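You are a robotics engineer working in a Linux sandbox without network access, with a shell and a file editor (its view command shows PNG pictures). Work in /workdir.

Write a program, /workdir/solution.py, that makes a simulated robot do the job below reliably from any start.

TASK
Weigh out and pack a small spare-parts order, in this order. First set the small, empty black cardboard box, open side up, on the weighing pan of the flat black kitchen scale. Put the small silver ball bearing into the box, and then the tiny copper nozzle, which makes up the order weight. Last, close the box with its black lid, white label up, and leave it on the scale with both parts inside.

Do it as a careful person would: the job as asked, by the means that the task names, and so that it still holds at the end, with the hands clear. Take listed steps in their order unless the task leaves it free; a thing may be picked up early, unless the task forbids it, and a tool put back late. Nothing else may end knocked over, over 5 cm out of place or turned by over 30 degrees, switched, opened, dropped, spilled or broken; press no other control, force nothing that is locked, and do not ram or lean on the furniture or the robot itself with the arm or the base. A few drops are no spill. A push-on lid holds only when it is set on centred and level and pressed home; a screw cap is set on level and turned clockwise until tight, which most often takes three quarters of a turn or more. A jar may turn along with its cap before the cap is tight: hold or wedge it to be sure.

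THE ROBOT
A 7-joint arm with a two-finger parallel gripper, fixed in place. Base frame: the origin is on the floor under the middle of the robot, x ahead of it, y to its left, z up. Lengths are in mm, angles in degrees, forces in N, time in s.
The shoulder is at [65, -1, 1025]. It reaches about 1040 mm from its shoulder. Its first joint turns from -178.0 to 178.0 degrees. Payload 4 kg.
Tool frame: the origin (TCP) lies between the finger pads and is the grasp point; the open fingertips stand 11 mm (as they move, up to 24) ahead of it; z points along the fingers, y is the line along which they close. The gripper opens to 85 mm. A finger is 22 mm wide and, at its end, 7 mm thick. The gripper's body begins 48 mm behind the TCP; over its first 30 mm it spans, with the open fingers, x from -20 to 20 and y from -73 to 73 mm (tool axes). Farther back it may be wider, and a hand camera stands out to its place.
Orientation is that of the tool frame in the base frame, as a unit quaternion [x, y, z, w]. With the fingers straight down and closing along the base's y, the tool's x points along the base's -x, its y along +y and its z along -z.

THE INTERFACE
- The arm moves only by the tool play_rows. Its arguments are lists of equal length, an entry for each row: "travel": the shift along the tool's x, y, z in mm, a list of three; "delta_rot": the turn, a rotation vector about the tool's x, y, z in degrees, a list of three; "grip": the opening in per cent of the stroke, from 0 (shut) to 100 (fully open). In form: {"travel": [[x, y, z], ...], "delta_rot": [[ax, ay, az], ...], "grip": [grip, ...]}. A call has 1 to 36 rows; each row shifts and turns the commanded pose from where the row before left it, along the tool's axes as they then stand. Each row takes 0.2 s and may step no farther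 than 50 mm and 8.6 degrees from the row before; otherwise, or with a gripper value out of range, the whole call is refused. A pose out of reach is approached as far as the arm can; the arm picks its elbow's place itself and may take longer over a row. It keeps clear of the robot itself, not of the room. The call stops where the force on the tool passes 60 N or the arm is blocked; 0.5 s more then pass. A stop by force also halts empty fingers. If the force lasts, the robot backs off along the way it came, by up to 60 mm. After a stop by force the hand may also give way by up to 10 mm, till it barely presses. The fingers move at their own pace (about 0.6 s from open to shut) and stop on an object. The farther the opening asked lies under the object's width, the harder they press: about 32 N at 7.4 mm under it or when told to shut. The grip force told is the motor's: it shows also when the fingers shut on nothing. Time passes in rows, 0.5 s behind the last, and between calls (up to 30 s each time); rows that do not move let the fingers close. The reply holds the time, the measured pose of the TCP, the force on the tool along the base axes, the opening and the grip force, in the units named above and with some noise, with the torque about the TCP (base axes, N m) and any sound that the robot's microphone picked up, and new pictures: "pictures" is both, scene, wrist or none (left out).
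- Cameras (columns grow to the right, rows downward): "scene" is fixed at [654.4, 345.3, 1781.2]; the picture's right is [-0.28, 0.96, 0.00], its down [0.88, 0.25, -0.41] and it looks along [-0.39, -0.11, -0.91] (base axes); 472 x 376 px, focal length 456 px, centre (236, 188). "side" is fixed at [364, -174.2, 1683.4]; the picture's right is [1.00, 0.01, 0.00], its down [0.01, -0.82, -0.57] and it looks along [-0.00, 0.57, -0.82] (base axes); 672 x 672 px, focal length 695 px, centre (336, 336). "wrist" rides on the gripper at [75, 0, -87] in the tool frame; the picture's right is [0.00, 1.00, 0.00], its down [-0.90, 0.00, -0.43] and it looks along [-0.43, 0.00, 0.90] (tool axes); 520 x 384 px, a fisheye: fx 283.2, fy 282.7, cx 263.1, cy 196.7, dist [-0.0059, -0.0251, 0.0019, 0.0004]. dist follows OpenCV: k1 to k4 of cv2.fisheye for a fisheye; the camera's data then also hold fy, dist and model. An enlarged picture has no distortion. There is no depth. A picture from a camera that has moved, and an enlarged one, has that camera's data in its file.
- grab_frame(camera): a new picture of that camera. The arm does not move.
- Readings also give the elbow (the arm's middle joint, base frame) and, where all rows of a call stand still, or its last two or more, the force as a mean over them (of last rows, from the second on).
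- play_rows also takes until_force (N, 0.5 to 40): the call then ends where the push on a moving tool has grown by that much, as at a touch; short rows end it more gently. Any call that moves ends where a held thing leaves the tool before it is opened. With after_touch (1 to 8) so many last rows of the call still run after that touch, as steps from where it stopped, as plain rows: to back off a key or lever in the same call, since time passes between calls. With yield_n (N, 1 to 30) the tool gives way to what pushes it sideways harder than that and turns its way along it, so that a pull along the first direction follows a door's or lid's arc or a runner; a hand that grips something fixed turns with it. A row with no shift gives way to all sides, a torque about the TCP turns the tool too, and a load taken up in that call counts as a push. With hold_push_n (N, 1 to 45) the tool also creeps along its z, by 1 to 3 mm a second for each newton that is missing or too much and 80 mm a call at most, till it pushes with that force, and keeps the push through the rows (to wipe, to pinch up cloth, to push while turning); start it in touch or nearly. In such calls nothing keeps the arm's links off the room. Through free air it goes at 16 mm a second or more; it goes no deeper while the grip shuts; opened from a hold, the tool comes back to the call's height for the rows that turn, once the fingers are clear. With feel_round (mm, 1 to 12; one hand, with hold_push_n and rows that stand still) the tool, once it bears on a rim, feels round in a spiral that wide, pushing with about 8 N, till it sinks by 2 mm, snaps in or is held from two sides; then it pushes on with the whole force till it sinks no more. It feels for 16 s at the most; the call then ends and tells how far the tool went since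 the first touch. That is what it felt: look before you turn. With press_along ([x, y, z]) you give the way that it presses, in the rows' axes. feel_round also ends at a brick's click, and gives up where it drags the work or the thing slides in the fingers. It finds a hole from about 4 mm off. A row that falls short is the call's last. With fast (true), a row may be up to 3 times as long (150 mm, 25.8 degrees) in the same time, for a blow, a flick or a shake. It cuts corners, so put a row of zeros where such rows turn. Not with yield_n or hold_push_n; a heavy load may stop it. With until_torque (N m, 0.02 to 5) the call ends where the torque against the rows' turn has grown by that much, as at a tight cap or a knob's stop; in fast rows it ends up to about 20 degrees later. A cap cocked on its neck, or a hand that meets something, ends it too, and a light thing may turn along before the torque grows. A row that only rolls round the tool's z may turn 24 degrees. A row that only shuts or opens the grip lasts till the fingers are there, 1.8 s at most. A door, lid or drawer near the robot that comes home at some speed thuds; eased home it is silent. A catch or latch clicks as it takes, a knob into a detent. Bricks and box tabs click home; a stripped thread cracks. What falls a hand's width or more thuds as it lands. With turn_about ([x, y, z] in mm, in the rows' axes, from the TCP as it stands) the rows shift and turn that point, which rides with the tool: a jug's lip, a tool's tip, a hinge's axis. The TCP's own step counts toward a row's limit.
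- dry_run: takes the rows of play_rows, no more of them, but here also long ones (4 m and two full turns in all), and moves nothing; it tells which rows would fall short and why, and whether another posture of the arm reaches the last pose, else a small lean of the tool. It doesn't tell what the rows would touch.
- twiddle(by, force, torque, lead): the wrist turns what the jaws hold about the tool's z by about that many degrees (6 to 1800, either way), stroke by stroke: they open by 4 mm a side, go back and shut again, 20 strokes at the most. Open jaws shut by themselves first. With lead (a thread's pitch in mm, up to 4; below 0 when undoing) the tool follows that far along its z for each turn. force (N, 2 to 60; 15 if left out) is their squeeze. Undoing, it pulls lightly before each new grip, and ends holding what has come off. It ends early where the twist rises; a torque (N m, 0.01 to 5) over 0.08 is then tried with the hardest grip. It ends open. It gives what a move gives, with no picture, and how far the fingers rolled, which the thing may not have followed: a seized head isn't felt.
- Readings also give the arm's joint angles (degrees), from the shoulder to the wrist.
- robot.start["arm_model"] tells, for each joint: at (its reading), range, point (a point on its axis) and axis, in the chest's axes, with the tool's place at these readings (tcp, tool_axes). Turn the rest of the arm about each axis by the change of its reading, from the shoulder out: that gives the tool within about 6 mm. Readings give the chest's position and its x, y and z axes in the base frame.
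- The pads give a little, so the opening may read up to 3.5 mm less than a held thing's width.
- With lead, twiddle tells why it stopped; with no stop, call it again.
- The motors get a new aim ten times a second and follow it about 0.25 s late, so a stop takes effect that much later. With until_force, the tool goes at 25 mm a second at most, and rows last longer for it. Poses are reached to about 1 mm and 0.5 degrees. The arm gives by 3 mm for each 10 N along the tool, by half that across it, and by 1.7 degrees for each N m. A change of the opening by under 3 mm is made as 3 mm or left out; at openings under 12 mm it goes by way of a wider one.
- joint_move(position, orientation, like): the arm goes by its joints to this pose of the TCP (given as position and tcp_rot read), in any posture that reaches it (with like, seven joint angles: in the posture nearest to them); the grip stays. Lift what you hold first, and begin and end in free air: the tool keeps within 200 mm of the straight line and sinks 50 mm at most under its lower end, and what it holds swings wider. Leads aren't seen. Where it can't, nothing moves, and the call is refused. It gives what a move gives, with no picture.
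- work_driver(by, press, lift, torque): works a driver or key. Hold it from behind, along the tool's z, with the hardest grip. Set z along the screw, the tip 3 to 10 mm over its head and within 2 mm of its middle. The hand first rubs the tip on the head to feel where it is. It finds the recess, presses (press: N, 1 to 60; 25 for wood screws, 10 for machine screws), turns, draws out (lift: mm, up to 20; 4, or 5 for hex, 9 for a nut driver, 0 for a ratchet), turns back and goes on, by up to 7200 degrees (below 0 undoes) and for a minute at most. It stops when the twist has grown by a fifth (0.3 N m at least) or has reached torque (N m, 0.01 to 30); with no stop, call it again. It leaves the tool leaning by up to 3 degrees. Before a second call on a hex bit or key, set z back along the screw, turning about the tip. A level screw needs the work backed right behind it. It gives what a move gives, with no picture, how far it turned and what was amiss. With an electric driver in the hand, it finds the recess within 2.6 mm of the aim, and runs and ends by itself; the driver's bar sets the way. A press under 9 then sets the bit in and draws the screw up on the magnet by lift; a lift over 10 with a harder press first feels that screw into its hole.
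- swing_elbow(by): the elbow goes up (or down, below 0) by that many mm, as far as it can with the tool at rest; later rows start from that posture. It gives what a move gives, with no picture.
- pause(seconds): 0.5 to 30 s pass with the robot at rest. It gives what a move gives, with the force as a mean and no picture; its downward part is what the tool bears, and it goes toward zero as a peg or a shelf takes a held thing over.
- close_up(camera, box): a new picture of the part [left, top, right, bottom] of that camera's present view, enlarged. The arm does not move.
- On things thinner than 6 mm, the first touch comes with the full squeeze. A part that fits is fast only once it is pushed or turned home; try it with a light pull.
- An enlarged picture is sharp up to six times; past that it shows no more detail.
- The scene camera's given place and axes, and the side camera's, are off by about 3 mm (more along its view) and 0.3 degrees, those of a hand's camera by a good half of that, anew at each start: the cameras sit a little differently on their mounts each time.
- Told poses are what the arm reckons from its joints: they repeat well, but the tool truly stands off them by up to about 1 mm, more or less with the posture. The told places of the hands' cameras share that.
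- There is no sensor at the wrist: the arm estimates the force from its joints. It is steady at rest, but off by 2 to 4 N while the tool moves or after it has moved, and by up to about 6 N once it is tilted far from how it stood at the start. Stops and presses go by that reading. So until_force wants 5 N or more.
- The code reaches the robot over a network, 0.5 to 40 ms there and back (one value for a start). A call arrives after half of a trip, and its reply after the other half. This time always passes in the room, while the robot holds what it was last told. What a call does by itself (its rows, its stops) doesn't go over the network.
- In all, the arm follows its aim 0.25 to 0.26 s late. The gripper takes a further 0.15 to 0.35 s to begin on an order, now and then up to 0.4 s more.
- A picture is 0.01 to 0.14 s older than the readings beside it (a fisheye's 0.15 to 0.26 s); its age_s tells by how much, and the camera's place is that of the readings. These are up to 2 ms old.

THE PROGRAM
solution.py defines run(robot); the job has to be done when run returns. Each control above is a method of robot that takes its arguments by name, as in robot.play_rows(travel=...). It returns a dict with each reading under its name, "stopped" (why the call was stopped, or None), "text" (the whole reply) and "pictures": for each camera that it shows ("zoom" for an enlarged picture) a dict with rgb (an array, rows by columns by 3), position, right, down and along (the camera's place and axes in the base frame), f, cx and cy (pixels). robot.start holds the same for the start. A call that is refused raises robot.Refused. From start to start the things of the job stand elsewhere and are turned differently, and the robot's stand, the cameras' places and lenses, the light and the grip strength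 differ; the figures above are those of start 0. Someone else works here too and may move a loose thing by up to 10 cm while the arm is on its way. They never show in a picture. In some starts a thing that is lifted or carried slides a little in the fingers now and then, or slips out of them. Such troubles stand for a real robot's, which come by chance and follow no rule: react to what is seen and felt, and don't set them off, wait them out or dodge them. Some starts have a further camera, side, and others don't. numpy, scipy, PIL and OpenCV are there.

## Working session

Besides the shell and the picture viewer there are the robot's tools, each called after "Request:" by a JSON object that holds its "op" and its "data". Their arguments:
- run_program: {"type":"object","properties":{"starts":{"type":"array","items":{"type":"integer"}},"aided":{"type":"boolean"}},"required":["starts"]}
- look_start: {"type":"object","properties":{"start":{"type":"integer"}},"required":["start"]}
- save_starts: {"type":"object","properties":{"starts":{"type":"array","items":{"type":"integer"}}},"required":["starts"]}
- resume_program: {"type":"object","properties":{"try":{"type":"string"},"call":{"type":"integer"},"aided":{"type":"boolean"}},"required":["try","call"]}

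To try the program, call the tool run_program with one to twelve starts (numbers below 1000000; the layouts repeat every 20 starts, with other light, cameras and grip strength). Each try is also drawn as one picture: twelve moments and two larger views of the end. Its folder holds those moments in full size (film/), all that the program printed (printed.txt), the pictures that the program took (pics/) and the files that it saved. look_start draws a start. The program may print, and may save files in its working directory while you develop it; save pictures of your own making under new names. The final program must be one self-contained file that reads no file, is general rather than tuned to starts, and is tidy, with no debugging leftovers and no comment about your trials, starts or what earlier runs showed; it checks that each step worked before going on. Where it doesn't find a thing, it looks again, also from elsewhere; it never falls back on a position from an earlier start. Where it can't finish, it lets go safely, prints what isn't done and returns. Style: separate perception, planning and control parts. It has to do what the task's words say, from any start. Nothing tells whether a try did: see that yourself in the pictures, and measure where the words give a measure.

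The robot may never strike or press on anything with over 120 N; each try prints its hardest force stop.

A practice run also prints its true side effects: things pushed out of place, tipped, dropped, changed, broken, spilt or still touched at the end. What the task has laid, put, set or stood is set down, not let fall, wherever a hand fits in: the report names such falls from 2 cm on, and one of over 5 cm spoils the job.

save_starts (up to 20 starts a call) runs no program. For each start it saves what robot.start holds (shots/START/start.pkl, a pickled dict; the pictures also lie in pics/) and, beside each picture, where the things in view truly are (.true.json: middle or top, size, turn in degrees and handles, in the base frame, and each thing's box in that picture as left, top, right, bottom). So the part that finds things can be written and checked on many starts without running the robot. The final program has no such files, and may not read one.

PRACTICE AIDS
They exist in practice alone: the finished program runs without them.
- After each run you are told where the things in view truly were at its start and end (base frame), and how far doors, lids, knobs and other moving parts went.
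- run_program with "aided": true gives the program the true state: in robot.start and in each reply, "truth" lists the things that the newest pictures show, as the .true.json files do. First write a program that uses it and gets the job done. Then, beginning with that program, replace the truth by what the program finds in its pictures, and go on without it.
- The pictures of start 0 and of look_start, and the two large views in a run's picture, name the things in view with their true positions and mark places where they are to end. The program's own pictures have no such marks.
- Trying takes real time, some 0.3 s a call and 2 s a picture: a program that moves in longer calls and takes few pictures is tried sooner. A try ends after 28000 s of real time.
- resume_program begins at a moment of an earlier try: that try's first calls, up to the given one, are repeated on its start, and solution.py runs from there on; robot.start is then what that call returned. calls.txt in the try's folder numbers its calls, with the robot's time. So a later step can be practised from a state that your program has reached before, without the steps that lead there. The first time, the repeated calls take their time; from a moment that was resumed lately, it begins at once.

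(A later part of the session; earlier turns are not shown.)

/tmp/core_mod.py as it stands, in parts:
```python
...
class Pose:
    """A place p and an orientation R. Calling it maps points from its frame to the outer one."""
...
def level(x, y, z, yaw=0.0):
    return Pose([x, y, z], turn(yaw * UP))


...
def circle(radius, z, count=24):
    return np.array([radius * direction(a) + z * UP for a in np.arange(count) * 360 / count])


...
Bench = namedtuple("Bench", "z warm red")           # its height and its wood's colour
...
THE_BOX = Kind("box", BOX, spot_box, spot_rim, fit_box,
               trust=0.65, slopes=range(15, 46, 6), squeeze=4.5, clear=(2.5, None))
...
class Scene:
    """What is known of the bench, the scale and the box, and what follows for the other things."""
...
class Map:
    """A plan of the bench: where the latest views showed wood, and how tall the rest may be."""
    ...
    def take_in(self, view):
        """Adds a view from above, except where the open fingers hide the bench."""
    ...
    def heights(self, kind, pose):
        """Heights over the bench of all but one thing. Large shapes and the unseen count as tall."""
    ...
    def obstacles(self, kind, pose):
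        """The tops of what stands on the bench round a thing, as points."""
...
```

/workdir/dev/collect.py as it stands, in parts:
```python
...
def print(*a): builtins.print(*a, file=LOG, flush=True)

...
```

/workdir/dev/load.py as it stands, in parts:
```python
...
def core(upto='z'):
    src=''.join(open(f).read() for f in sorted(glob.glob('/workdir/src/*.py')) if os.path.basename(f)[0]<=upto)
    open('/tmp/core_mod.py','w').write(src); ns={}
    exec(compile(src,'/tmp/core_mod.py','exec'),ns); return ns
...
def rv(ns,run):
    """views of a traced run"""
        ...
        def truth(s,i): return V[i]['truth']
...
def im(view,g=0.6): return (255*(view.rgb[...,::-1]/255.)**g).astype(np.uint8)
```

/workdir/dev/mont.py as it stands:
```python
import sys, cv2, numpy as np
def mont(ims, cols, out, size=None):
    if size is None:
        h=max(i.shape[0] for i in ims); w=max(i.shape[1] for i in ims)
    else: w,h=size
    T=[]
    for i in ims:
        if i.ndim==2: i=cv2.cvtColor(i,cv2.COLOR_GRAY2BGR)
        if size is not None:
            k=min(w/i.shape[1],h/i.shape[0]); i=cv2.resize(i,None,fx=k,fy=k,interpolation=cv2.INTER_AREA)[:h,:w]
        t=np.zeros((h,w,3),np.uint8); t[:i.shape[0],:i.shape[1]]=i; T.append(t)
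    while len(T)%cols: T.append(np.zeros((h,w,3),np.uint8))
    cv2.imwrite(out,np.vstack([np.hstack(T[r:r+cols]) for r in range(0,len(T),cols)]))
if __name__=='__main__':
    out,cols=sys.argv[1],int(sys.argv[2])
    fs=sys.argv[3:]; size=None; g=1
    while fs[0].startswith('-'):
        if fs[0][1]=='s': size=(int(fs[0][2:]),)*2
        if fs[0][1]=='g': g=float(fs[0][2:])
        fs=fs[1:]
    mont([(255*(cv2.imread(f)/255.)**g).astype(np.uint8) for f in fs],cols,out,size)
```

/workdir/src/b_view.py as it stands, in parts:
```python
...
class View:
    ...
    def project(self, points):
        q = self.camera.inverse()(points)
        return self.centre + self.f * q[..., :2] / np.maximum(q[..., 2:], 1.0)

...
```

Request:
{"op": "run_program", "data": {"starts": [0,5,7,14,18,9,1,2,3,4,6,8], "aided": true}}

```text
start 0: the program ran to its end; ended at 190 s after 166 calls; force stops 0; side effects: none; picture: runs/018_start0/film.png
truly, at the start (base frame, mm): nozzle box middle [331.0, 342.0, 887.0], turned -33.0 degrees; kitchen scale pan top [409.0, 508.0, 898.0], turned -45.0 degrees; ball bearing middle [581.0, 100.0, 883.0], turned -64.0 degrees; copper nozzle middle [605.0, 151.0, 886.0], turned -85.0 degrees; nozzle box lid middle [536.0, 199.0, 886.0], turned 132.0 degrees; kitchen scale tare button middle [374.0, 395.0, 899.0], slid to -0.0 (shut 0.0, open 2.0); kitchen scale middle [396.0, 495.0, 889.0], turned -45.0 degrees
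truly, at the end (base frame, mm): nozzle box middle [409.0, 513.0, 905.0], turned 45.0 degrees; kitchen scale pan top [409.0, 508.0, 898.0], turned -45.0 degrees; ball bearing middle [411.0, 507.0, 903.0], turned 33.0 degrees; copper nozzle middle [416.0, 524.0, 903.0], turned -53.0 degrees; nozzle box lid middle [410.0, 513.0, 908.0], turned -135.0 degrees; kitchen scale middle [396.0, 495.0, 889.0], turned -45.0 degrees; kitchen scale tare button middle [374.0, 395.0, 899.0], slid to -0.0 (shut 0.0, open 2.0); frame corner screw middle [317.0, 701.0, 902.0], turned to 0.0 degrees (shut 0.0, open 1440.0); frame corner middle [354.0, 708.0, 889.0], turned -45.0 degrees; steel parts dish middle [686.0, 495.0, 901.0], turned -45.0 degrees; orange test cube middle [665.0, 643.0, 890.0], turned 5.0 degrees; white test cube middle [706.0, 621.0, 890.0], turned -20.0 degrees; blue test cube middle [724.0, 580.0, 890.0], turned -45.0 degrees; glass wash jar middle [226.0, 820.0, 925.0], turned -45.0 degrees; filament dryer dial middle [477.0, 873.0, 923.0], turned to 0.0 degrees (shut 0.0, open 180.0); spares case latch middle [768.0, 301.0, 965.0], slid to 0.0 (shut 0.0, open 26.0)
truly, parts that move: kitchen scale tare button slides from 0 (shut) to 2 (open) mm: -0 at the start, -0 to -0 on the way, -0 at the end; spares case latch slides from 0 (shut) to 26 (open) mm: 0 at the start, 0 to 0 on the way, 0 at the end; spares case lid turns from 0 (shut) to 96 (open) degrees: -0 at the start, -0 to -0 on the way, -0 at the end; frame corner screw turns from 0 (shut) to 1440 (open) degrees: 0 at the start, 0 to 0 on the way, 0 at the end; filament dryer dial turns from 0 (shut) to 180 (open) degrees: 0 at the start, 0 to 0 on the way, 0 at the end
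Trying again: the bearing has moved.
Trying again: injected.
Done: the box stands closed on the scale with the bearing and the nozzle in it.

start 5: the program ran to its end; ended at 164 s after 148 calls; force stops 0; side effects: none; picture: runs/018_start5/film.png
truly, at the start (base frame, mm): nozzle box middle [570.0, 445.0, 887.0], turned 61.0 degrees; kitchen scale pan top [409.0, 508.0, 898.0], turned -45.0 degrees; ball bearing middle [404.0, 312.0, 883.0], turned -51.0 degrees; copper nozzle middle [556.0, 147.0, 886.0], turned -97.0 degrees; nozzle box lid middle [477.0, 202.0, 886.0], turned 71.0 degrees; kitchen scale tare button middle [374.0, 395.0, 899.0], slid to -0.0 (shut 0.0, open 2.0); kitchen scale middle [396.0, 495.0, 889.0], turned -45.0 degrees
truly, at the end (base frame, mm): nozzle box middle [408.0, 513.0, 905.0], turned 46.0 degrees; kitchen scale pan top [409.0, 508.0, 898.0], turned -45.0 degrees; ball bearing middle [410.0, 507.0, 903.0], turned 38.0 degrees; copper nozzle middle [415.0, 526.0, 903.0], turned -32.0 degrees; nozzle box lid middle [408.0, 513.0, 908.0], turned 46.0 degrees; kitchen scale middle [396.0, 495.0, 889.0], turned -45.0 degrees; kitchen scale tare button middle [374.0, 395.0, 899.0], slid to -0.0 (shut 0.0, open 2.0); frame corner screw middle [317.0, 702.0, 902.0], turned to 0.0 degrees (shut 0.0, open 1440.0); frame corner middle [354.0, 708.0, 889.0], turned -45.0 degrees; steel parts dish middle [686.0, 495.0, 901.0], turned -45.0 degrees; orange test cube middle [664.0, 644.0, 890.0], turned 5.0 degrees; white test cube middle [705.0, 621.0, 890.0], turned -20.0 degrees; blue test cube middle [724.0, 580.0, 890.0], turned -45.0 degrees; glass wash jar middle [226.0, 820.0, 925.0], turned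 -45.0 degrees; filament dryer dial middle [476.0, 873.0, 923.0], turned to 0.0 degrees (shut 0.0, open 180.0); spares case latch middle [768.0, 301.0, 965.0], slid to 0.0 (shut 0.0, open 26.0)
truly, parts that move: kitchen scale tare button slides from 0 (shut) to 2 (open) mm: -0 at the start, -0 to -0 on the way, -0 at the end; spares case latch slides from 0 (shut) to 26 (open) mm: 0 at the start, 0 to 0 on the way, 0 at the end; spares case lid turns from 0 (shut) to 96 (open) degrees: -0 at the start, -0 to -0 on the way, -0 at the end; frame corner screw turns from 0 (shut) to 1440 (open) degrees: 0 at the start, 0 to 0 on the way, 0 at the end; filament dryer dial turns from 0 (shut) to 180 (open) degrees: 0 at the start, 0 to 0 on the way, 0 at the end
Trying again: injected.
Done: the box stands closed on the scale with the bearing and the nozzle in it.

start 7: the program ran to its end; ended at 180 s after 151 calls; force stops 0; side effects: none; picture: runs/018_start7/film.png
truly, at the start (base frame, mm): nozzle box middle [610.0, 458.0, 887.0], turned 167.0 degrees; kitchen scale pan top [444.0, 543.0, 898.0], turned -45.0 degrees; ball bearing middle [684.0, 169.0, 883.0], turned -69.0 degrees; copper nozzle middle [624.0, 335.0, 886.0], turned 78.0 degrees; nozzle box lid middle [402.0, 313.0, 886.0], turned 7.0 degrees
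truly, at the end (base frame, mm): nozzle box middle [443.0, 548.0, 905.0], turned -135.0 degrees; kitchen scale pan top [444.0, 543.0, 898.0], turned -45.0 degrees; ball bearing middle [446.0, 541.0, 903.0], turned 53.0 degrees; copper nozzle middle [450.0, 560.0, 903.0], turned -35.0 degrees; nozzle box lid middle [444.0, 549.0, 908.0], turned 45.0 degrees; kitchen scale middle [431.0, 531.0, 889.0], turned -45.0 degrees; kitchen scale tare button middle [409.0, 431.0, 899.0], slid to -0.0 (shut 0.0, open 2.0); frame corner screw middle [352.0, 737.0, 902.0], turned to 0.0 degrees (shut 0.0, open 1440.0); frame corner middle [389.0, 744.0, 889.0], turned -45.0 degrees; steel parts dish middle [721.0, 531.0, 901.0], turned -45.0 degrees; orange test cube middle [700.0, 679.0, 890.0], turned 5.0 degrees; white test cube middle [741.0, 656.0, 890.0], turned -20.0 degrees; blue test cube middle [759.0, 615.0, 890.0], turned -45.0 degrees; glass wash jar middle [261.0, 856.0, 925.0], turned -45.0 degrees; filament dryer dial middle [512.0, 908.0, 923.0], turned to 0.0 degrees (shut 0.0, open 180.0); spares case latch middle [803.0, 337.0, 965.0], slid to 0.0 (shut 0.0, open 26.0)
truly, parts that move: spares case latch slides from 0 (shut) to 26 (open) mm: 0 at the start, 0 to 0 on the way, 0 at the end; spares case lid turns from 0 (shut) to 96 (open) degrees: -0 at the start, -0 to -0 on the way, -0 at the end; kitchen scale tare button slides from 0 (shut) to 2 (open) mm: -0 at the start, -0 to -0 on the way, -0 at the end; frame corner screw turns from 0 (shut) to 1440 (open) degrees: 0 at the start, 0 to 0 on the way, 0 at the end; printer door turns from 0 (shut) to 100 (open) degrees: 57.1 at the start, 57.1 to 57.1 on the way, 57.1 at the end; filament dryer dial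 turns from 0 (shut) to 180 (open) degrees: 0 at the start, 0 to 0 on the way, 0 at the end
Trying again: the box has moved.
Trying again: injected.
Done: the box stands closed on the scale with the bearing and the nozzle in it.

start 14: the program ran to its end; ended at 168 s after 148 calls; force stops 0; side effects: none; picture: runs/018_start14/film.png
truly, at the start (base frame, mm): nozzle box middle [548.0, 572.0, 887.0], turned 87.0 degrees; kitchen scale pan top [409.0, 508.0, 898.0], turned -45.0 degrees; ball bearing middle [527.0, 212.0, 883.0], turned 37.0 degrees; copper nozzle middle [496.0, 275.0, 886.0], turned 168.0 degrees; nozzle box lid middle [641.0, 42.0, 886.0], turned -68.0 degrees; kitchen scale tare button middle [374.0, 395.0, 899.0], slid to -0.0 (shut 0.0, open 2.0); kitchen scale middle [396.0, 495.0, 889.0], turned -45.0 degrees; frame corner screw middle [317.0, 702.0, 902.0], turned to 0.0 degrees (shut 0.0, open 1440.0)
truly, at the end (base frame, mm): nozzle box middle [405.0, 507.0, 905.0], turned 46.0 degrees; kitchen scale pan top [409.0, 508.0, 898.0], turned -45.0 degrees; ball bearing middle [406.0, 501.0, 903.0], turned 144.0 degrees; copper nozzle middle [415.0, 516.0, 903.0], turned 135.0 degrees; nozzle box lid middle [406.0, 507.0, 908.0], turned 46.0 degrees; kitchen scale middle [396.0, 495.0, 889.0], turned -45.0 degrees; kitchen scale tare button middle [374.0, 395.0, 899.0], slid to -0.0 (shut 0.0, open 2.0); frame corner screw middle [317.0, 702.0, 902.0], turned to 0.0 degrees (shut 0.0, open 1440.0); frame corner middle [354.0, 708.0, 889.0], turned -45.0 degrees; steel parts dish middle [686.0, 495.0, 901.0], turned -45.0 degrees; orange test cube middle [664.0, 644.0, 890.0], turned 5.0 degrees;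 white test cube middle [705.0, 621.0, 890.0], turned -20.0 degrees; blue test cube middle [724.0, 580.0, 890.0], turned -45.0 degrees; glass wash jar middle [226.0, 820.0, 925.0], turned -45.0 degrees; spares case latch middle [768.0, 301.0, 965.0], slid to 0.0 (shut 0.0, open 26.0); filament dryer dial middle [476.0, 873.0, 923.0], turned to 0.0 degrees (shut 0.0, open 180.0)
truly, parts that move: kitchen scale tare button slides from 0 (shut) to 2 (open) mm: -0 at the start, -0 to -0 on the way, -0 at the end; frame corner screw turns from 0 (shut) to 1440 (open) degrees: 0 at the start, 0 to 0 on the way, 0 at the end; spares case latch slides from 0 (shut) to 26 (open) mm: 0 at the start, 0 to 0 on the way, 0 at the end; spares case lid turns from 0 (shut) to 96 (open) degrees: -0 at the start, -0 to -0 on the way, -0 at the end; filament dryer dial turns from 0 (shut) to 180 (open) degrees: 0 at the start, 0 to 0 on the way, 0 at the end
Trying again: injected.
Done: the box stands closed on the scale with the bearing and the nozzle in it.

start 18: the program ran to its end; ended at 204 s after 218 calls; force stops 0; side effects: dish was pushed out of place; picture: runs/018_start18/film.png
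truly, at the start (base frame, mm): nozzle box middle [569.0, 561.0, 887.0], turned -65.0 degrees; kitchen scale pan top [409.0, 508.0, 898.0], turned -45.0 degrees; ball bearing middle [644.0, 395.0, 883.0], turned 56.0 degrees; copper nozzle middle [595.0, 207.0, 886.0], turned 66.0 degrees; nozzle box lid middle [588.0, 120.0, 886.0], turned -46.0 degrees; kitchen scale tare button middle [374.0, 395.0, 899.0], slid to -0.0 (shut 0.0, open 2.0); kitchen scale middle [396.0, 495.0, 889.0], turned -45.0 degrees; spares case latch middle [768.0, 301.0, 965.0], slid to 0.0 (shut 0.0, open 26.0)
truly, at the end (base frame, mm): nozzle box middle [607.0, 650.0, 887.0], turned -71.0 degrees; kitchen scale pan top [409.0, 508.0, 898.0], turned -45.0 degrees; ball bearing middle [644.0, 395.0, 883.0], turned 56.0 degrees; copper nozzle middle [595.0, 207.0, 886.0], turned 66.0 degrees; nozzle box lid middle [588.0, 120.0, 886.0], turned -46.0 degrees; orange test cube middle [665.0, 643.0, 890.0], turned 5.0 degrees; steel parts dish middle [628.0, 550.0, 901.0], turned -60.0 degrees; white test cube middle [706.0, 621.0, 890.0], turned -20.0 degrees; blue test cube middle [724.0, 580.0, 890.0], turned -45.0 degrees; filament dryer cord middle [649.0, 778.0, 891.0]; filament dryer plug middle [666.0, 836.0, 925.0], turned 45.0 degrees; battery charger middle [795.0, 710.0, 901.0], turned -45.0 degrees; kitchen scale middle [396.0, 495.0, 889.0], turned -45.0 degrees; filament dryer dial middle [477.0, 873.0, 923.0], turned to 0.0 degrees (shut 0.0, open 180.0); frame corner middle [354.0, 708.0, 889.0], turned -45.0 degrees; frame corner screw middle [317.0, 701.0, 902.0], turned to 0.0 degrees (shut 0.0, open 1440.0)
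truly, parts that move: kitchen scale tare button slides from 0 (shut) to 2 (open) mm: -0 at the start, -0 to -0 on the way, -0 at the end; spares case latch slides from 0 (shut) to 26 (open) mm: 0 at the start, 0 to 0 on the way, 0 at the end; spares case lid turns from 0 (shut) to 96 (open) degrees: -0 at the start, -0 to -0 on the way, -0 at the end; frame corner screw turns from 0 (shut) to 1440 (open) degrees: 0 at the start, 0 to 0 on the way, 0 at the end; filament dryer dial turns from 0 (shut) to 180 (open) degrees: 0 at the start, 0 to 0 on the way, 0 at the end
Trying again: the box has moved.
Trying again: the fingers missed the box.
Trying again: the fingers met something on the way to the box.
Trying again: the fingers met something on the way to the box.
Trying again: the fingers met something on the way to the box.
Trying again: the arm fell short.
While taking the hand clear: the arm fell short.
Trying again: the fingers met something on the way to the box.
Trying again: the box has moved.
Trying again: the box has moved.
Trying again: the box has moved.
Trying again: the box has moved.
Trying again: the box has moved.
Trying again: the box has moved.
Trying again: the fingers met something on the way to the box.
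Trying again: the box has moved.
Not done: the box is not on the scale's pan (too many setbacks).

start 9: the program ran to its end; ended at 169 s after 152 calls; force stops 0; side effects: none; picture: runs/018_start9/film.png
truly, at the start (base frame, mm): nozzle box middle [579.0, 364.0, 887.0], turned -157.0 degrees; kitchen scale pan top [444.0, 473.0, 898.0], turned -45.0 degrees; ball bearing middle [702.0, 59.0, 883.0], turned -5.0 degrees; copper nozzle middle [430.0, 269.0, 886.0], turned -13.0 degrees; nozzle box lid middle [631.0, 82.0, 886.0], turned -124.0 degrees; kitchen scale tare button middle [409.0, 360.0, 899.0], slid to -0.0 (shut 0.0, open 2.0); kitchen scale middle [431.0, 460.0, 889.0], turned -45.0 degrees
truly, at the end (base frame, mm): nozzle box middle [441.0, 474.0, 905.0], turned -135.0 degrees; kitchen scale pan top [444.0, 473.0, 898.0], turned -45.0 degrees; ball bearing middle [442.0, 468.0, 903.0], turned 127.0 degrees; copper nozzle middle [446.0, 485.0, 903.0], turned -45.0 degrees; nozzle box lid middle [442.0, 474.0, 908.0], turned -135.0 degrees; kitchen scale middle [431.0, 460.0, 889.0], turned -45.0 degrees; kitchen scale tare button middle [409.0, 360.0, 899.0], slid to -0.0 (shut 0.0, open 2.0); frame corner screw middle [352.0, 666.0, 902.0], turned to 0.0 degrees (shut 0.0, open 1440.0); frame corner middle [390.0, 673.0, 889.0], turned -45.0 degrees; steel parts dish middle [721.0, 460.0, 901.0], turned -45.0 degrees; orange test cube middle [700.0, 608.0, 890.0], turned 5.0 degrees; white test cube middle [741.0, 586.0, 890.0], turned -20.0 degrees; blue test cube middle [759.0, 545.0, 890.0], turned -45.0 degrees; glass wash jar middle [261.0, 785.0, 925.0], turned -45.0 degrees; filament dryer dial middle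 [512.0, 837.0, 923.0], turned to 0.0 degrees (shut 0.0, open 180.0); spares case latch middle [803.0, 266.0, 965.0], slid to 0.0 (shut 0.0, open 26.0)
truly, parts that move: kitchen scale tare button slides from 0 (shut) to 2 (open) mm: -0 at the start, -0 to -0 on the way, -0 at the end; spares case latch slides from 0 (shut) to 26 (open) mm: 0 at the start, 0 to 0 on the way, 0 at the end; spares case lid turns from 0 (shut) to 96 (open) degrees: -0 at the start, -0 to -0 on the way, -0 at the end; frame corner screw turns from 0 (shut) to 1440 (open) degrees: 0 at the start, 0 to 0 on the way, 0 at the end; filament dryer dial turns from 0 (shut) to 180 (open) degrees: 0 at the start, 0 to 0 on the way, 0 at the end
Trying again: injected.
Done: the box stands closed on the scale with the bearing and the nozzle in it.

start 1: the program ran to its end; ended at 198 s after 168 calls; force stops 0; side effects: none; picture: runs/018_start1/film.png
truly, at the start (base frame, mm): nozzle box middle [477.0, 169.0, 887.0], turned -19.0 degrees; kitchen scale pan top [444.0, 473.0, 898.0], turned -45.0 degrees; ball bearing middle [622.0, 144.0, 883.0], turned -8.0 degrees; copper nozzle middle [550.0, 231.0, 886.0], turned -136.0 degrees; nozzle box lid middle [369.0, 276.0, 886.0], turned 32.0 degrees; kitchen scale tare button middle [409.0, 360.0, 899.0], slid to -0.0 (shut 0.0, open 2.0); kitchen scale middle [431.0, 460.0, 889.0], turned -45.0 degrees
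truly, at the end (base frame, mm): nozzle box middle [441.0, 476.0, 905.0], turned 45.0 degrees; kitchen scale pan top [444.0, 473.0, 898.0], turned -45.0 degrees; ball bearing middle [442.0, 470.0, 903.0], turned 110.0 degrees; copper nozzle middle [449.0, 486.0, 906.0], turned -122.0 degrees; nozzle box lid middle [441.0, 477.0, 908.0], turned 45.0 degrees; kitchen scale middle [431.0, 460.0, 889.0], turned -45.0 degrees; kitchen scale tare button middle [409.0, 360.0, 899.0], slid to -0.0 (shut 0.0, open 2.0); frame corner screw middle [352.0, 666.0, 902.0], turned to 0.0 degrees (shut 0.0, open 1440.0); frame corner middle [390.0, 673.0, 889.0], turned -45.0 degrees; steel parts dish middle [721.0, 460.0, 901.0], turned -45.0 degrees; orange test cube middle [700.0, 608.0, 890.0], turned 5.0 degrees; white test cube middle [741.0, 586.0, 890.0], turned -20.0 degrees; blue test cube middle [759.0, 545.0, 890.0], turned -45.0 degrees; glass wash jar middle [261.0, 785.0, 925.0], turned -45.0 degrees; filament dryer dial middle [512.0, 837.0, 923.0], turned to 0.0 degrees (shut 0.0, open 180.0); spares case latch middle [803.0, 266.0, 965.0], slid to 0.0 (shut 0.0, open 26.0)
truly, parts that move: kitchen scale tare button slides from 0 (shut) to 2 (open) mm: -0 at the start, -0 to -0 on the way, -0 at the end; spares case latch slides from 0 (shut) to 26 (open) mm: 0 at the start, 0 to 0 on the way, 0 at the end; spares case lid turns from 0 (shut) to 96 (open) degrees: -0 at the start, -0 to -0 on the way, -0 at the end; frame corner screw turns from 0 (shut) to 1440 (open) degrees: 0 at the start, 0 to 0 on the way, 0 at the end; filament dryer dial turns from 0 (shut) to 180 (open) degrees: 0 at the start, 0 to 0 on the way, 0 at the end
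Trying again: the box has moved.
Trying again: the arm fell short.
Done: the box stands closed on the scale with the bearing and the nozzle in it.

start 2: the program ran to its end; ended at 176 s after 151 calls; force stops 0; side effects: none; picture: runs/018_start2/film.png
truly, at the start (base frame, mm): nozzle box middle [543.0, 83.0, 887.0], turned -39.0 degrees; kitchen scale pan top [409.0, 437.0, 898.0], turned -45.0 degrees; ball bearing middle [605.0, 322.0, 883.0], turned 165.0 degrees; copper nozzle middle [245.0, 334.0, 886.0], turned -156.0 degrees; nozzle box lid middle [409.0, 164.0, 886.0], turned 74.0 degrees; kitchen scale tare button middle [374.0, 325.0, 899.0], slid to -0.0 (shut 0.0, open 2.0)
truly, at the end (base frame, mm): nozzle box middle [408.0, 440.0, 905.0], turned 45.0 degrees; kitchen scale pan top [409.0, 437.0, 898.0], turned -45.0 degrees; ball bearing middle [408.0, 435.0, 903.0], turned -90.0 degrees; copper nozzle middle [417.0, 450.0, 906.0], turned -176.0 degrees; nozzle box lid middle [408.0, 441.0, 908.0], turned 45.0 degrees; kitchen scale middle [396.0, 424.0, 889.0], turned -45.0 degrees; kitchen scale tare button middle [374.0, 325.0, 899.0], slid to -0.0 (shut 0.0, open 2.0); frame corner screw middle [317.0, 631.0, 902.0], turned to 0.0 degrees (shut 0.0, open 1440.0); frame corner middle [354.0, 637.0, 889.0], turned -45.0 degrees; steel parts dish middle [686.0, 424.0, 901.0], turned -45.0 degrees; orange test cube middle [665.0, 573.0, 890.0], turned 5.0 degrees; white test cube middle [706.0, 550.0, 890.0], turned -20.0 degrees; blue test cube middle [724.0, 509.0, 890.0], turned -45.0 degrees; glass wash jar middle [226.0, 750.0, 925.0], turned -45.0 degrees; filament dryer dial middle [477.0, 802.0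, 923.0], turned to 0.0 degrees (shut 0.0, open 180.0); spares case latch middle [768.0, 230.0, 965.0], slid to 0.0 (shut 0.0, open 26.0)
truly, parts that move: kitchen scale tare button slides from 0 (shut) to 2 (open) mm: -0 at the start, -0 to -0 on the way, -0 at the end; spares case latch slides from 0 (shut) to 26 (open) mm: 0 at the start, 0 to 0 on the way, 0 at the end; spares case lid turns from 0 (shut) to 96 (open) degrees: -0 at the start, -0 to -0 on the way, -0 at the end; frame corner screw turns from 0 (shut) to 1440 (open) degrees: 0 at the start, 0 to 0 on the way, 0 at the end; filament dryer dial turns from 0 (shut) to 180 (open) degrees: 0 at the start, 0 to 0 on the way, 0 at the end
Done: the box stands closed on the scale with the bearing and the nozzle in it.

start 3: the program ran to its end; ended at 223 s after 196 calls; force stops 0; side effects: none; picture: runs/018_start3/film.png
truly, at the start (base frame, mm): nozzle box middle [486.0, 372.0, 887.0], turned 155.0 degrees; kitchen scale pan top [444.0, 543.0, 898.0], turned -45.0 degrees; ball bearing middle [515.0, 310.0, 883.0], turned -47.0 degrees; copper nozzle middle [558.0, 501.0, 886.0], turned -29.0 degrees; nozzle box lid middle [616.0, 256.0, 886.0], turned 81.0 degrees; kitchen scale tare button middle [409.0, 431.0, 899.0], slid to -0.0 (shut 0.0, open 2.0); kitchen scale middle [431.0, 531.0, 889.0], turned -45.0 degrees
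truly, at the end (base frame, mm): nozzle box middle [441.0, 546.0, 905.0], turned -135.0 degrees; kitchen scale pan top [444.0, 543.0, 898.0], turned -45.0 degrees; ball bearing middle [442.0, 541.0, 903.0], turned 56.0 degrees; copper nozzle middle [446.0, 557.0, 906.0], turned -76.0 degrees; nozzle box lid middle [442.0, 546.0, 908.0], turned 45.0 degrees; kitchen scale middle [431.0, 531.0, 889.0], turned -45.0 degrees; kitchen scale tare button middle [409.0, 431.0, 899.0], slid to -0.0 (shut 0.0, open 2.0); frame corner screw middle [352.0, 737.0, 902.0], turned to 0.0 degrees (shut 0.0, open 1440.0); frame corner middle [389.0, 744.0, 889.0], turned -45.0 degrees; steel parts dish middle [721.0, 531.0, 901.0], turned -45.0 degrees; orange test cube middle [700.0, 679.0, 890.0], turned 5.0 degrees; white test cube middle [741.0, 656.0, 890.0], turned -20.0 degrees; blue test cube middle [759.0, 615.0, 890.0], turned -45.0 degrees; glass wash jar middle [261.0, 856.0, 925.0], turned -45.0 degrees; filament dryer dial middle [512.0, 908.0, 923.0], turned to 0.0 degrees (shut 0.0, open 180.0); spares case latch middle [803.0, 337.0, 965.0], slid to 0.0 (shut 0.0, open 26.0)
truly, parts that move: kitchen scale tare button slides from 0 (shut) to 2 (open) mm: -0 at the start, -0 to -0 on the way, -0 at the end; spares case lid turns from 0 (shut) to 96 (open) degrees: -0 at the start, -0 to -0 on the way, -0 at the end; spares case latch slides from 0 (shut) to 26 (open) mm: 0 at the start, 0 to 0 on the way, 0 at the end; frame corner screw turns from 0 (shut) to 1440 (open) degrees: 0 at the start, 0 to 0 on the way, 0 at the end; filament dryer dial turns from 0 (shut) to 180 (open) degrees: 0 at the start, 0 to 0 on the way, 0 at the end; top bench drawer unit drawer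 slides from 0 (shut) to 455 (open) mm: 0 at the start, 0 to 0 on the way, 0 at the end
Done: the box stands closed on the scale with the bearing and the nozzle in it.

start 4: the program ran to its end; ended at 209 s after 182 calls; force stops 0; side effects: none; picture: runs/018_start4/film.png
truly, at the start (base frame, mm): nozzle box middle [641.0, 82.0, 887.0], turned 173.0 degrees; kitchen scale pan top [444.0, 473.0, 898.0], turned -45.0 degrees; ball bearing middle [525.0, 359.0, 883.0], turned 149.0 degrees; copper nozzle middle [438.0, 284.0, 886.0], turned 18.0 degrees; nozzle box lid middle [620.0, 352.0, 886.0], turned -37.0 degrees; kitchen scale tare button middle [409.0, 360.0, 899.0], slid to -0.0 (shut 0.0, open 2.0); kitchen scale middle [431.0, 460.0, 889.0], turned -45.0 degrees
truly, at the end (base frame, mm): nozzle box middle [444.0, 477.0, 905.0], turned -135.0 degrees; kitchen scale pan top [444.0, 473.0, 898.0], turned -45.0 degrees; ball bearing middle [445.0, 471.0, 903.0], turned -124.0 degrees; copper nozzle middle [452.0, 488.0, 906.0], turned 29.0 degrees; nozzle box lid middle [443.0, 477.0, 908.0], turned 45.0 degrees; kitchen scale middle [431.0, 460.0, 889.0], turned -45.0 degrees; kitchen scale tare button middle [409.0, 360.0, 899.0], slid to -0.0 (shut 0.0, open 2.0); frame corner screw middle [352.0, 666.0, 902.0], turned to 0.0 degrees (shut 0.0, open 1440.0); frame corner middle [390.0, 673.0, 889.0], turned -45.0 degrees; steel parts dish middle [721.0, 460.0, 901.0], turned -45.0 degrees; orange test cube middle [700.0, 608.0, 890.0], turned 5.0 degrees; white test cube middle [741.0, 586.0, 890.0], turned -20.0 degrees; blue test cube middle [759.0, 545.0, 890.0], turned -45.0 degrees; glass wash jar middle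 [261.0, 785.0, 925.0], turned -45.0 degrees; filament dryer dial middle [512.0, 837.0, 923.0], turned to 0.0 degrees (shut 0.0, open 180.0); spares case latch middle [803.0, 266.0, 965.0], slid to 0.0 (shut 0.0, open 26.0)
truly, parts that move: kitchen scale tare button slides from 0 (shut) to 2 (open) mm: -0 at the start, -0 to -0 on the way, -0 at the end; spares case latch slides from 0 (shut) to 26 (open) mm: 0 at the start, 0 to 0 on the way, 0 at the end; spares case lid turns from 0 (shut) to 96 (open) degrees: -0 at the start, -0 to -0 on the way, -0 at the end; frame corner screw turns from 0 (shut) to 1440 (open) degrees: 0 at the start, 0 to 0 on the way, 0 at the end; filament dryer dial turns from 0 (shut) to 180 (open) degrees: 0 at the start, 0 to 0 on the way, 0 at the end
Done: the box stands closed on the scale with the bearing and the nozzle in it.

start 6: the program ran to its end; ended at 127 s after 114 calls; force stops 0; side effects: none; picture: runs/018_start6/film.png
truly, at the start (base frame, mm): nozzle box middle [554.0, 210.0, 887.0], turned 22.0 degrees; kitchen scale pan top [409.0, 508.0, 898.0], turned -45.0 degrees; ball bearing middle [761.0, 121.0, 883.0], turned 15.0 degrees; copper nozzle middle [636.0, 207.0, 886.0], turned 133.0 degrees; nozzle box lid middle [433.0, 359.0, 886.0], turned 41.0 degrees
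truly, at the end (base frame, mm): nozzle box middle [406.0, 506.0, 905.0], turned 45.0 degrees; kitchen scale pan top [409.0, 508.0, 898.0], turned -45.0 degrees; ball bearing middle [407.0, 498.0, 903.0], turned 135.0 degrees; copper nozzle middle [636.0, 207.0, 886.0], turned 133.0 degrees; nozzle box lid middle [433.0, 359.0, 886.0], turned 41.0 degrees; kitchen scale middle [396.0, 495.0, 889.0], turned -45.0 degrees; kitchen scale tare button middle [374.0, 395.0, 899.0], slid to -0.0 (shut 0.0, open 2.0); frame corner screw middle [317.0, 702.0, 902.0], turned to 0.0 degrees (shut 0.0, open 1440.0); frame corner middle [354.0, 708.0, 889.0], turned -45.0 degrees; steel parts dish middle [686.0, 495.0, 901.0], turned -45.0 degrees; orange test cube middle [664.0, 644.0, 890.0], turned 5.0 degrees; white test cube middle [705.0, 621.0, 890.0], turned -20.0 degrees; blue test cube middle [724.0, 580.0, 890.0], turned -45.0 degrees; glass wash jar middle [226.0, 820.0, 925.0], turned -45.0 degrees; filament dryer dial middle [476.0, 873.0, 923.0], turned to 0.0 degrees (shut 0.0, open 180.0); spares case latch middle [768.0, 301.0, 965.0], slid to 0.0 (shut 0.0, open 26.0)
truly, parts that move: kitchen scale tare button slides from 0 (shut) to 2 (open) mm: -0 at the start, -0 to -0 on the way, -0 at the end; spares case latch slides from 0 (shut) to 26 (open) mm: 0 at the start, 0 to 0 on the way, 0 at the end; spares case lid turns from 0 (shut) to 96 (open) degrees: -0 at the start, -0 to -0 on the way, -0 at the end; frame corner screw turns from 0 (shut) to 1440 (open) degrees: 0 at the start, 0 to 0 on the way, 0 at the end; filament dryer dial turns from 0 (shut) to 180 (open) degrees: 0 at the start, 0 to 0 on the way, 0 at the end; printer door turns from 0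 (shut) to 100 (open) degrees: 57.1 at the start, 57.1 to 57.1 on the way, 57.1 at the end; printer menu dial turns from 0 (shut) to 240 (open) degrees: 0 at the start, 0 to 0 on the way, 0 at the end
Not done: the nozzle is not in the box, and the box is open (the nozzle was not found).

start 8: the program ran to its end; ended at 175 s after 146 calls; force stops 0; side effects: none; picture: runs/018_start8/film.png
truly, at the start (base frame, mm): nozzle box middle [497.0, 91.0, 887.0], turned -137.0 degrees; kitchen scale pan top [373.0, 472.0, 898.0], turned -45.0 degrees; ball bearing middle [542.0, 253.0, 883.0], turned 99.0 degrees; copper nozzle middle [569.0, 160.0, 886.0], turned 166.0 degrees; nozzle box lid middle [709.0, 127.0, 886.0], turned 150.0 degrees; spares case latch middle [733.0, 266.0, 965.0], slid to 0.0 (shut 0.0, open 26.0); spares case lid middle [805.0, 278.0, 977.0], turned to -0.0 degrees (shut 0.0, open 96.0); kitchen scale tare button middle [339.0, 360.0, 899.0], slid to -0.0 (shut 0.0, open 2.0); spares case middle [803.0, 278.0, 924.0], turned -80.0 degrees; steel parts dish middle [651.0, 460.0, 901.0], turned -45.0 degrees; kitchen scale middle [361.0, 460.0, 889.0], turned -45.0 degrees
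truly, at the end (base frame, mm): nozzle box middle [374.0, 520.0, 905.0], turned -115.0 degrees; kitchen scale pan top [373.0, 472.0, 898.0], turned -45.0 degrees; ball bearing middle [375.0, 516.0, 903.0], turned -137.0 degrees; copper nozzle middle [379.0, 535.0, 906.0], turned -146.0 degrees; nozzle box lid middle [374.0, 521.0, 908.0], turned -115.0 degrees; kitchen scale middle [361.0, 460.0, 889.0], turned -45.0 degrees; kitchen scale tare button middle [339.0, 360.0, 899.0], slid to -0.0 (shut 0.0, open 2.0); frame corner screw middle [281.0, 666.0, 902.0], turned to 0.0 degrees (shut 0.0, open 1440.0); frame corner middle [319.0, 673.0, 889.0], turned -45.0 degrees; steel parts dish middle [651.0, 460.0, 901.0], turned -45.0 degrees; orange test cube middle [629.0, 608.0, 890.0], turned 5.0 degrees; glass wash jar middle [191.0, 785.0, 925.0], turned -45.0 degrees; white test cube middle [670.0, 585.0, 890.0], turned -20.0 degrees; blue test cube middle [689.0, 544.0, 890.0], turned -45.0 degrees; filament dryer dial middle [441.0, 837.0, 923.0], turned to 0.0 degrees (shut 0.0, open 180.0); filament dryer cord middle [614.0, 742.0, 891.0]
truly, parts that move: spares case latch slides from 0 (shut) to 26 (open) mm: 0 at the start, 0 to 0 on the way, 0 at the end; spares case lid turns from 0 (shut) to 96 (open) degrees: -0 at the start, -0 to -0 on the way, -0 at the end; kitchen scale tare button slides from 0 (shut) to 2 (open) mm: -0 at the start, -0 to -0 on the way, -0 at the end; frame corner screw turns from 0 (shut) to 1440 (open) degrees: 0 at the start, 0 to 0 on the way, 0 at the end; printer door turns from 0 (shut) to 100 (open) degrees: 57.1 at the start, 57.1 to 57.1 on the way, 57.1 at the end; printer menu dial turns from 0 (shut) to 240 (open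) degrees: 0 at the start, 0 to 0 on the way, 0 at the end; filament dryer dial turns from 0 (shut) to 180 (open) degrees: 0 at the start, 0 to 0 on the way, 0 at the end
Done: the box stands closed on the scale with the bearing and the nozzle in it.
```

```bash
cd /workdir; awk '/next_step/{n++} n>=2 && n<=5' runs/018_start18/log.txt | grep -v "fit_box\|glimpse" | cut -c1-200 | head -75
```

```text
next_step() -> _sb2 1.5s
   #17 play_ n2 [548.7 537.9 1029.3 y47.7 t25.3] w85.2/0.1 F[1.3, 0.5, 0.6] j3=-22.2 j4=52.7 t24.5  
find( box V9 [570.  560.2 880.3] 16 True) -> 1.00[570.0 560.2 880.0 y120.0 t0.0] 0.0s TRUE [569.0, 561.0, 887.0] y-65.0 t0 foot880.0
find( box V10 [570.  560.2 880. ] 12) -> 1.00[569.9 560.7 880.4 y115.0 t0.0] 0.4s TRUE [569.0, 561.0, 887.0] y-65.0 t0 foot880.0
locate( box) -> ([569.9 560.7 880.4 y115.0 t0.0],V9) 0.5s TRUE [569.0, 561.0, 887.0] y-65.0 t0 foot880.0
plan_grip(box [569.9 560.7 880.4 y115.0 t0.0] arr(1666, 3) 880.01 ([409.7 507.5 910.0 y45.0 t0.0],[409.7 507.5 910.0 y-135.0 t0.0]) False ()) -> grip[-0.0 -0.4 24.9 y-90.0 t15.0]w53.5 0.0s TRUE [569.0
   #20 play_ n6 [569.4 561.2 947.0 y25.0 t14.9] w66.5/0.0 F[0.1, -0.3, 1.0] j3=-13.2 j4=23.4 t26.8  
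confirm( box V11 [569.9 560.7 880.4 y115.0 t0.0]) -> None 0.5s TRUE [616.0, 579.0, 887.0] y-62.0 t0 foot880.0
pick( box ([409.7 507.5 910.0 y45.0 t0.0],[409.7 507.5 910.0 y-135.0 t0.0])) RAISED Setback the box has moved TRUE [616.0, 579.0, 887.0] y-62.0 t0 foot880.0
   #22 play_ n4 [569.1 559.8 988.4 y25.0 t16.8] w66.0/0.1 F[1.0, 0.0, -0.6] j3=-13.0 j4=21.1 t28.6  
let_go() -> None 0.0s
   #23 play_ n6 [548.3 538.1 1028.7 y47.7 t25.5] w85.2/0.0 F[0.8, 1.6, -0.1] j3=-20.9 j4=53.2 t30.3  
find( box V12 [569.9 560.7 880.4] 16 True) -> None 0.0s TRUE [616.0, 579.0, 887.0] y-62.0 t0 foot880.0
find( box V12 [569.9 560.7 880.4] 120 True) -> 0.99[618.2 577.0 880.0 y120.0 t0.0] 4.0s TRUE [616.0, 579.0, 887.0] y-62.0 t0 foot880.0
   #25 play_ n3 [596.2 554.7 1029.1 y46.2 t25.5] w85.2/0.0 F[0.5, -0.4, 0.7] j3=-19.8 j4=36.2 t35.5  
find( box V13 [618.2 577.  880. ] 16 True) -> 0.97[618.2 577.0 880.0 y120.0 t0.0] 0.0s TRUE [616.0, 579.0, 887.0] y-62.0 t0 foot880.0
find( box V14 [618.2 577.  880. ] 12) -> 0.95[617.3 578.2 881.1 y117.3 t0.0] 0.5s TRUE [616.0, 579.0, 887.0] y-62.0 t0 foot880.0
locate( box) -> ([617.3 578.2 881.1 y117.3 t0.0],V13) 4.5s TRUE [616.0, 579.0, 887.0] y-62.0 t0 foot880.0
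next_step() -> _sb2 4.5s
   #28 play_ n2 [595.9 556.3 1028.8 y46.2 t25.5] w85.2/0.1 F[0.4, -0.4, 1.1] j3=-19.8 j4=35.9 t36.9  
find( box V15 [617.3 578.2 881.1] 16 True) -> 0.98[617.3 578.2 880.0 y120.0 t0.0] 0.0s TRUE [616.0, 579.0, 887.0] y-62.0 t0 foot880.0
find( box V16 [617.3 578.2 880. ] 12) -> 0.95[616.6 578.5 880.0 y117.3 t0.0] 0.5s TRUE [616.0, 579.0, 887.0] y-62.0 t0 foot880.0
locate( box) -> ([616.6 578.5 880.0 y117.3 t0.0],V15) 0.6s TRUE [616.0, 579.0, 887.0] y-62.0 t0 foot880.0
plan_grip(box [616.6 578.5 880.0 y117.3 t0.0] arr(1429, 3) 880.01 ([409.7 507.5 910.0 y45.0 t0.0],[409.7 507.5 910.0 y-135.0 t0.0]) False ([570.2 560.8 905.3 y25.0 t15.0])) -> grip[0.0 13.1 25.0 y-90.
   #31 play_ n5 [603.3 572.4 946.9 y27.5 t20.9] w66.0/0.1 F[-0.1, 0.0, 0.4] j3=-11.9 j4=24.9 t39.1  
confirm( box V17 [616.6 578.5 880.0 y117.3 t0.0]) -> [616.3 578.5 879.9 y117.4 t0.0] 0.1s TRUE [616.0, 579.0, 887.0] y-62.0 t0 foot880.0
   #33 play_ n3 [603.4 573.0 929.9 y27.6 t21.2] w67.7/1.0 F[-2.2, -1.3, 5.6] j3=-11.5 j4=28.6 t40.4  
   #34 play_ n2 [603.5 572.7 924.1 y27.6 t21.1] w67.9/1.0 F[-1.8, -0.5, 5.6] j3=-11.5 j4=29.4 t41.3  
   #35 play_ n2 [605.8 571.9 924.6 y27.3 t21.2] w68.4/1.2 F[-1.7, 0.3, 4.1] j3=-11.7 j4=29.4 t42.2  
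   #36 play_ n5 [606.3 571.7 904.8 y27.3 t20.9] w69.6/1.9 F[-1.7, 0.6, 5.1] j3=-11.4 j4=31.3 t44.2  
confirm( box V18 [616.3 578.5 879.9 y117.4 t0.0]) -> [615.5 580.9 879.6 y117.4 t0.0] 0.4s TRUE [615.0, 581.0, 888.0] y-62.0 t0 foot880.0
   #38 play_ n2 [605.6 574.3 904.6 y27.3 t20.9] w69.6/1.1 F[-1.3, -1.3, 5.0] j3=-11.3 j4=30.4 t45.6  
   #39 play_ n2 [603.9 575.5 905.2 y27.3 t20.9] w69.1/0.5 F[-0.1, 0.1, 5.3] j3=-11.3 j4=30.5 t46.5  
   #40 play_ n2 [604.3 574.6 904.3 y27.3 t21.1] w69.1/1.0 F[-0.6, 2.1, 4.6] j3=-13.9 j4=32.0 t47.4  
   #41 play_ n1 [605.0 574.2 906.0 y27.4 t21.4] w53.3/1.5 F[0.2, 1.5, 6.4] j3=-13.8 j4=32.3 t49.3  
   #42 play_ n1 [605.2 574.0 910.2 y27.6 t21.6] w67.2/0.0 F[-1.0, 2.2, 2.3] j3=-13.7 j4=32.2 t51.4  
pick( box ([409.7 507.5 910.0 y45.0 t0.0],[409.7 507.5 910.0 y-135.0 t0.0])) RAISED Setback the fingers missed the box TRUE [626.0, 573.0, 887.0] y-61.0 t0 foot880.0
   #43 play_ n4 [603.4 573.9 942.0 y27.5 t21.0] w65.5/0.0 F[-0.4, 0.5, 0.2] j3=-14.0 j4=26.2 t52.7  
let_go() -> None 0.0s
   #44 play_ n5 [596.3 557.0 1028.7 y46.0 t25.6] w84.7/0.1 F[0.9, 0.2, 1.3] j3=-20.6 j4=35.9 t54.2  
find( box V19 [616.6 578.5 880. ] 16 True) -> 0.90[625.9 572.3 879.6 y120.0 t0.0] 0.0s TRUE [626.0, 572.0, 887.0] y-61.0 t0 foot880.0
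find( box V20 [625.9 572.3 879.6] 12) -> 0.97[627.6 571.3 881.0 y118.3 t0.0] 0.4s TRUE [626.0, 572.0, 887.0] y-61.0 t0 foot880.0
locate( box) -> ([627.6 571.3 881.0 y118.3 t0.0],V19) 0.5s TRUE [626.0, 572.0, 887.0] y-61.0 t0 foot880.0
next_step() -> _sb2 0.5s
   #47 play_ n2 [606.4 549.4 1029.0 y45.1 t25.6] w84.7/0.0 F[0.0, 2.0, -0.2] j3=-20.3 j4=34.9 t55.6  
find( box V21 [627.6 571.3 881. ] 16 True) -> 0.89[624.5 573.4 879.6 y120.0 t0.0] 0.0s TRUE [626.0, 572.0, 887.0] y-61.0 t0 foot880.0
find( box V22 [624.5 573.4 879.6] 12) -> 0.97[626.8 571.9 880.0 y118.4 t0.0] 0.4s TRUE [626.0, 572.0, 887.0] y-61.0 t0 foot880.0
locate( box) -> ([626.8 571.9 880.0 y118.4 t0.0],V21) 0.5s TRUE [626.0, 572.0, 887.0] y-61.0 t0 foot880.0
plan_grip(box [626.8 571.9 880.0 y118.4 t0.0] arr(1372, 3) 879.56 ([409.7 507.5 909.6 y45.0 t0.0],[409.7 507.5 909.6 y-135.0 t0.0]) False ([570.2 560.8 905.3 y25.0 t15.0],[604.9 572.4 905.0 y27.3 t21.
   #50 play_ n5 [619.2 567.6 947.0 y28.3 t24.0] w66.0/0.1 F[0.0, 0.4, -0.1] j3=-12.3 j4=31.0 t57.7  
confirm( box V23 [626.8 571.9 880.0 y118.4 t0.0]) -> [626.8 571.5 880.0 y118.5 t0.0] 0.1s TRUE [626.0, 572.0, 887.0] y-61.0 t0 foot880.0
   #52 play_ n3 [620.3 565.6 925.6 y28.4 t24.1] w66.5/1.3 F[2.2, -1.4, 2.5] j3=-11.9 j4=34.7 t58.9  
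   #53 play_ n2 [619.7 568.0 924.4 y28.6 t23.8] w66.5/1.4 F[2.0, -3.1, 2.2] j3=-12.5 j4=34.3 t59.8  
   #54 play_ n2 [618.5 567.2 925.1 y28.6 t23.8] w66.5/1.6 F[2.8, -2.4, 2.1] j3=-12.6 j4=35.0 t60.7  
   #55 play_ n5 [618.3 569.5 908.8 y28.4 t24.4] w67.2/3.1 F[1.1, 1.2, 8.8] j3=-12.0 j4=37.4 t62.2  
pick( box ([409.7 507.5 909.6 y45.0 t0.0],[409.7 507.5 909.6 y-135.0 t0.0])) RAISED Setback the fingers met something on the way to the box TRUE [622.0, 579.0, 887.0] y-62.0 t0 foot880.0
   #56 play_ n4 [618.5 568.4 946.6 y28.2 t24.1] w66.0/0.0 F[-0.2, 0.7, -0.3] j3=-12.2 j4=31.9 t63.5  
let_go() -> None 0.0s
   #57 play_ n5 [605.2 550.6 1029.7 y45.6 t25.3] w85.2/0.1 F[0.3, 0.5, 0.0] j3=-19.3 j4=33.9 t65.0  
find( box V24 [626.8 571.9 880. ] 16 True) -> 0.89[623.2 581.4 879.6 y30.0 t0.0] 0.0s TRUE [623.0, 577.0, 887.0] y-60.0 t0 foot880.0
find( box V25 [623.2 581.4 879.6] 12) -> 0.86[625.9 575.6 882.1 y119.2 t0.0] 0.5s TRUE [623.0, 577.0, 887.0] y-60.0 t0 foot880.0
locate( box) -> ([625.9 575.6 882.1 y119.2 t0.0],V24) 0.6s TRUE [623.0, 577.0, 887.0] y-60.0 t0 foot880.0
next_step() -> _sb2 0.6s
   #60 play_ n2 [605.0 553.9 1029.0 y45.6 t25.3] w85.2/0.0 F[0.4, -0.3, -0.1] j3=-19.2 j4=32.8 t66.5  
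find( box V26 [625.9 575.6 882.1] 16 True) -> 0.89[622.6 581.4 879.6 y30.0 t0.0] 0.0s TRUE [623.0, 577.0, 887.0] y-60.0 t0 foot880.0
find( box V27 [622.6 581.4 879.6] 12) -> 0.86[624.8 577.1 879.9 y119.4 t0.0] 0.4s TRUE [623.0, 577.0, 887.0] y-60.0 t0 foot880.0
locate( box) -> ([624.8 577.1 879.9 y119.4 t0.0],V26) 0.5s TRUE [623.0, 577.0, 887.0] y-60.0 t0 foot880.0
plan_grip(box [624.8 577.1 879.9 y119.4 t0.0] arr(1407, 3) 879.56 ([409.7 507.5 909.6 y45.0 t0.0],[409.7 507.5 909.6 y-135.0 t0.0]) False ([570.2 560.8 905.3 y25.0 t15.0],[604.9 572.4 905.0 y27.3 t21.
   #63 play_ n4 [616.6 573.0 946.5 y29.5 t24.0] w65.3/0.0 F[-0.1, -0.1, 0.9] j3=-11.6 j4=30.4 t68.3  
confirm( box V28 [624.8 577.1 879.9 y119.4 t0.0]) -> [622.2 577.0 878.4 y119.3 t0.0] 0.1s TRUE [623.0, 577.0, 887.0] y-60.0 t0 foot880.0
   #65 play_ n3 [615.2 572.1 924.7 y29.7 t24.3] w66.0/1.1 F[2.7, -1.6, 4.8] j3=-13.7 j4=34.7 t69.5  
   #66 play_ n2 [614.6 572.7 922.6 y29.4 t23.9] w66.0/1.2 F[2.4, -1.1, 5.0] j3=-14.2 j4=35.1 t70.4  
   #67 play_ n2 [614.9 573.2 922.8 y29.2 t24.0] w66.0/2.2 F[2.7, -1.4, 3.3] j3=-13.7 j4=34.3 t71.3  
   #68 play_ n5 [614.1 574.7 908.5 y29.0 t24.3] w66.7/3.5 F[0.4, -0.7, 9.1] j3=-13.3 j4=36.6 t72.8  
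pick( box ([409.7 507.5 909.6 y45.0 t0.0],[409.7 507.5 909.6 y-135.0 t0.0])) RAISED Setback the fingers met something on the way to the box TRUE [619.0, 585.0, 887.0] y-61.0 t0 foot880.0
```

View /workdir/runs/018_start18/film.png

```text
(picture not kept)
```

```bash
cd /workdir; cat > dev/t_dish.py <<'EOF'
from load import *
ns=core(); globals().update(ns)
V=rv(ns,'018_start18')
C=pickle.load(open('/workdir/runs/018_start18/scene_calls.pkl','rb'))
c=[c for c in C if c['name']=='find' and ('view',15) in c['args']][0]
sc=Scene(); sc.bench=Bench(*c['bench']); sc.scale=Pose(*c['scale'][1:])
m=Map(sc)
for i in range(1,7): m.take_in(V[i])
m.take_in(V[9]); m.take_in(V[15])
pose=level(616.6,578.5,880,117.3); sc.box=pose
H=m.heights(THE_BOX,pose); ob=m.obstacles(THE_BOX,pose)
v=V[15]; I=im(v).copy()
for p in ob:
    q=v.project(p*[1,1,0]+[0,0,880]); cv2.circle(I,tuple(q.round().astype(int).tolist()),1,(0,0,255) if p[2]>950 else (0,255,0),-1)
cv2.imwrite('/workdir/v/a.png',np.hstack([cv2.resize(x,(520,520)) for x in (I,im(V[17]),im(V[18]))]))
print({k:v for k,v in V.truth(15).get('steel parts dish').items()})
EOF
cd dev; python3 t_dish.py
```

```text
{'name': 'steel parts dish', 'centre': [686.0, 495.0, 901.0], 'size': [150.0, 146.0, 42.0], 'yaw': -45.0, 'tilt': 0, 'foot_top_z': [880.0, 922.0]}
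```

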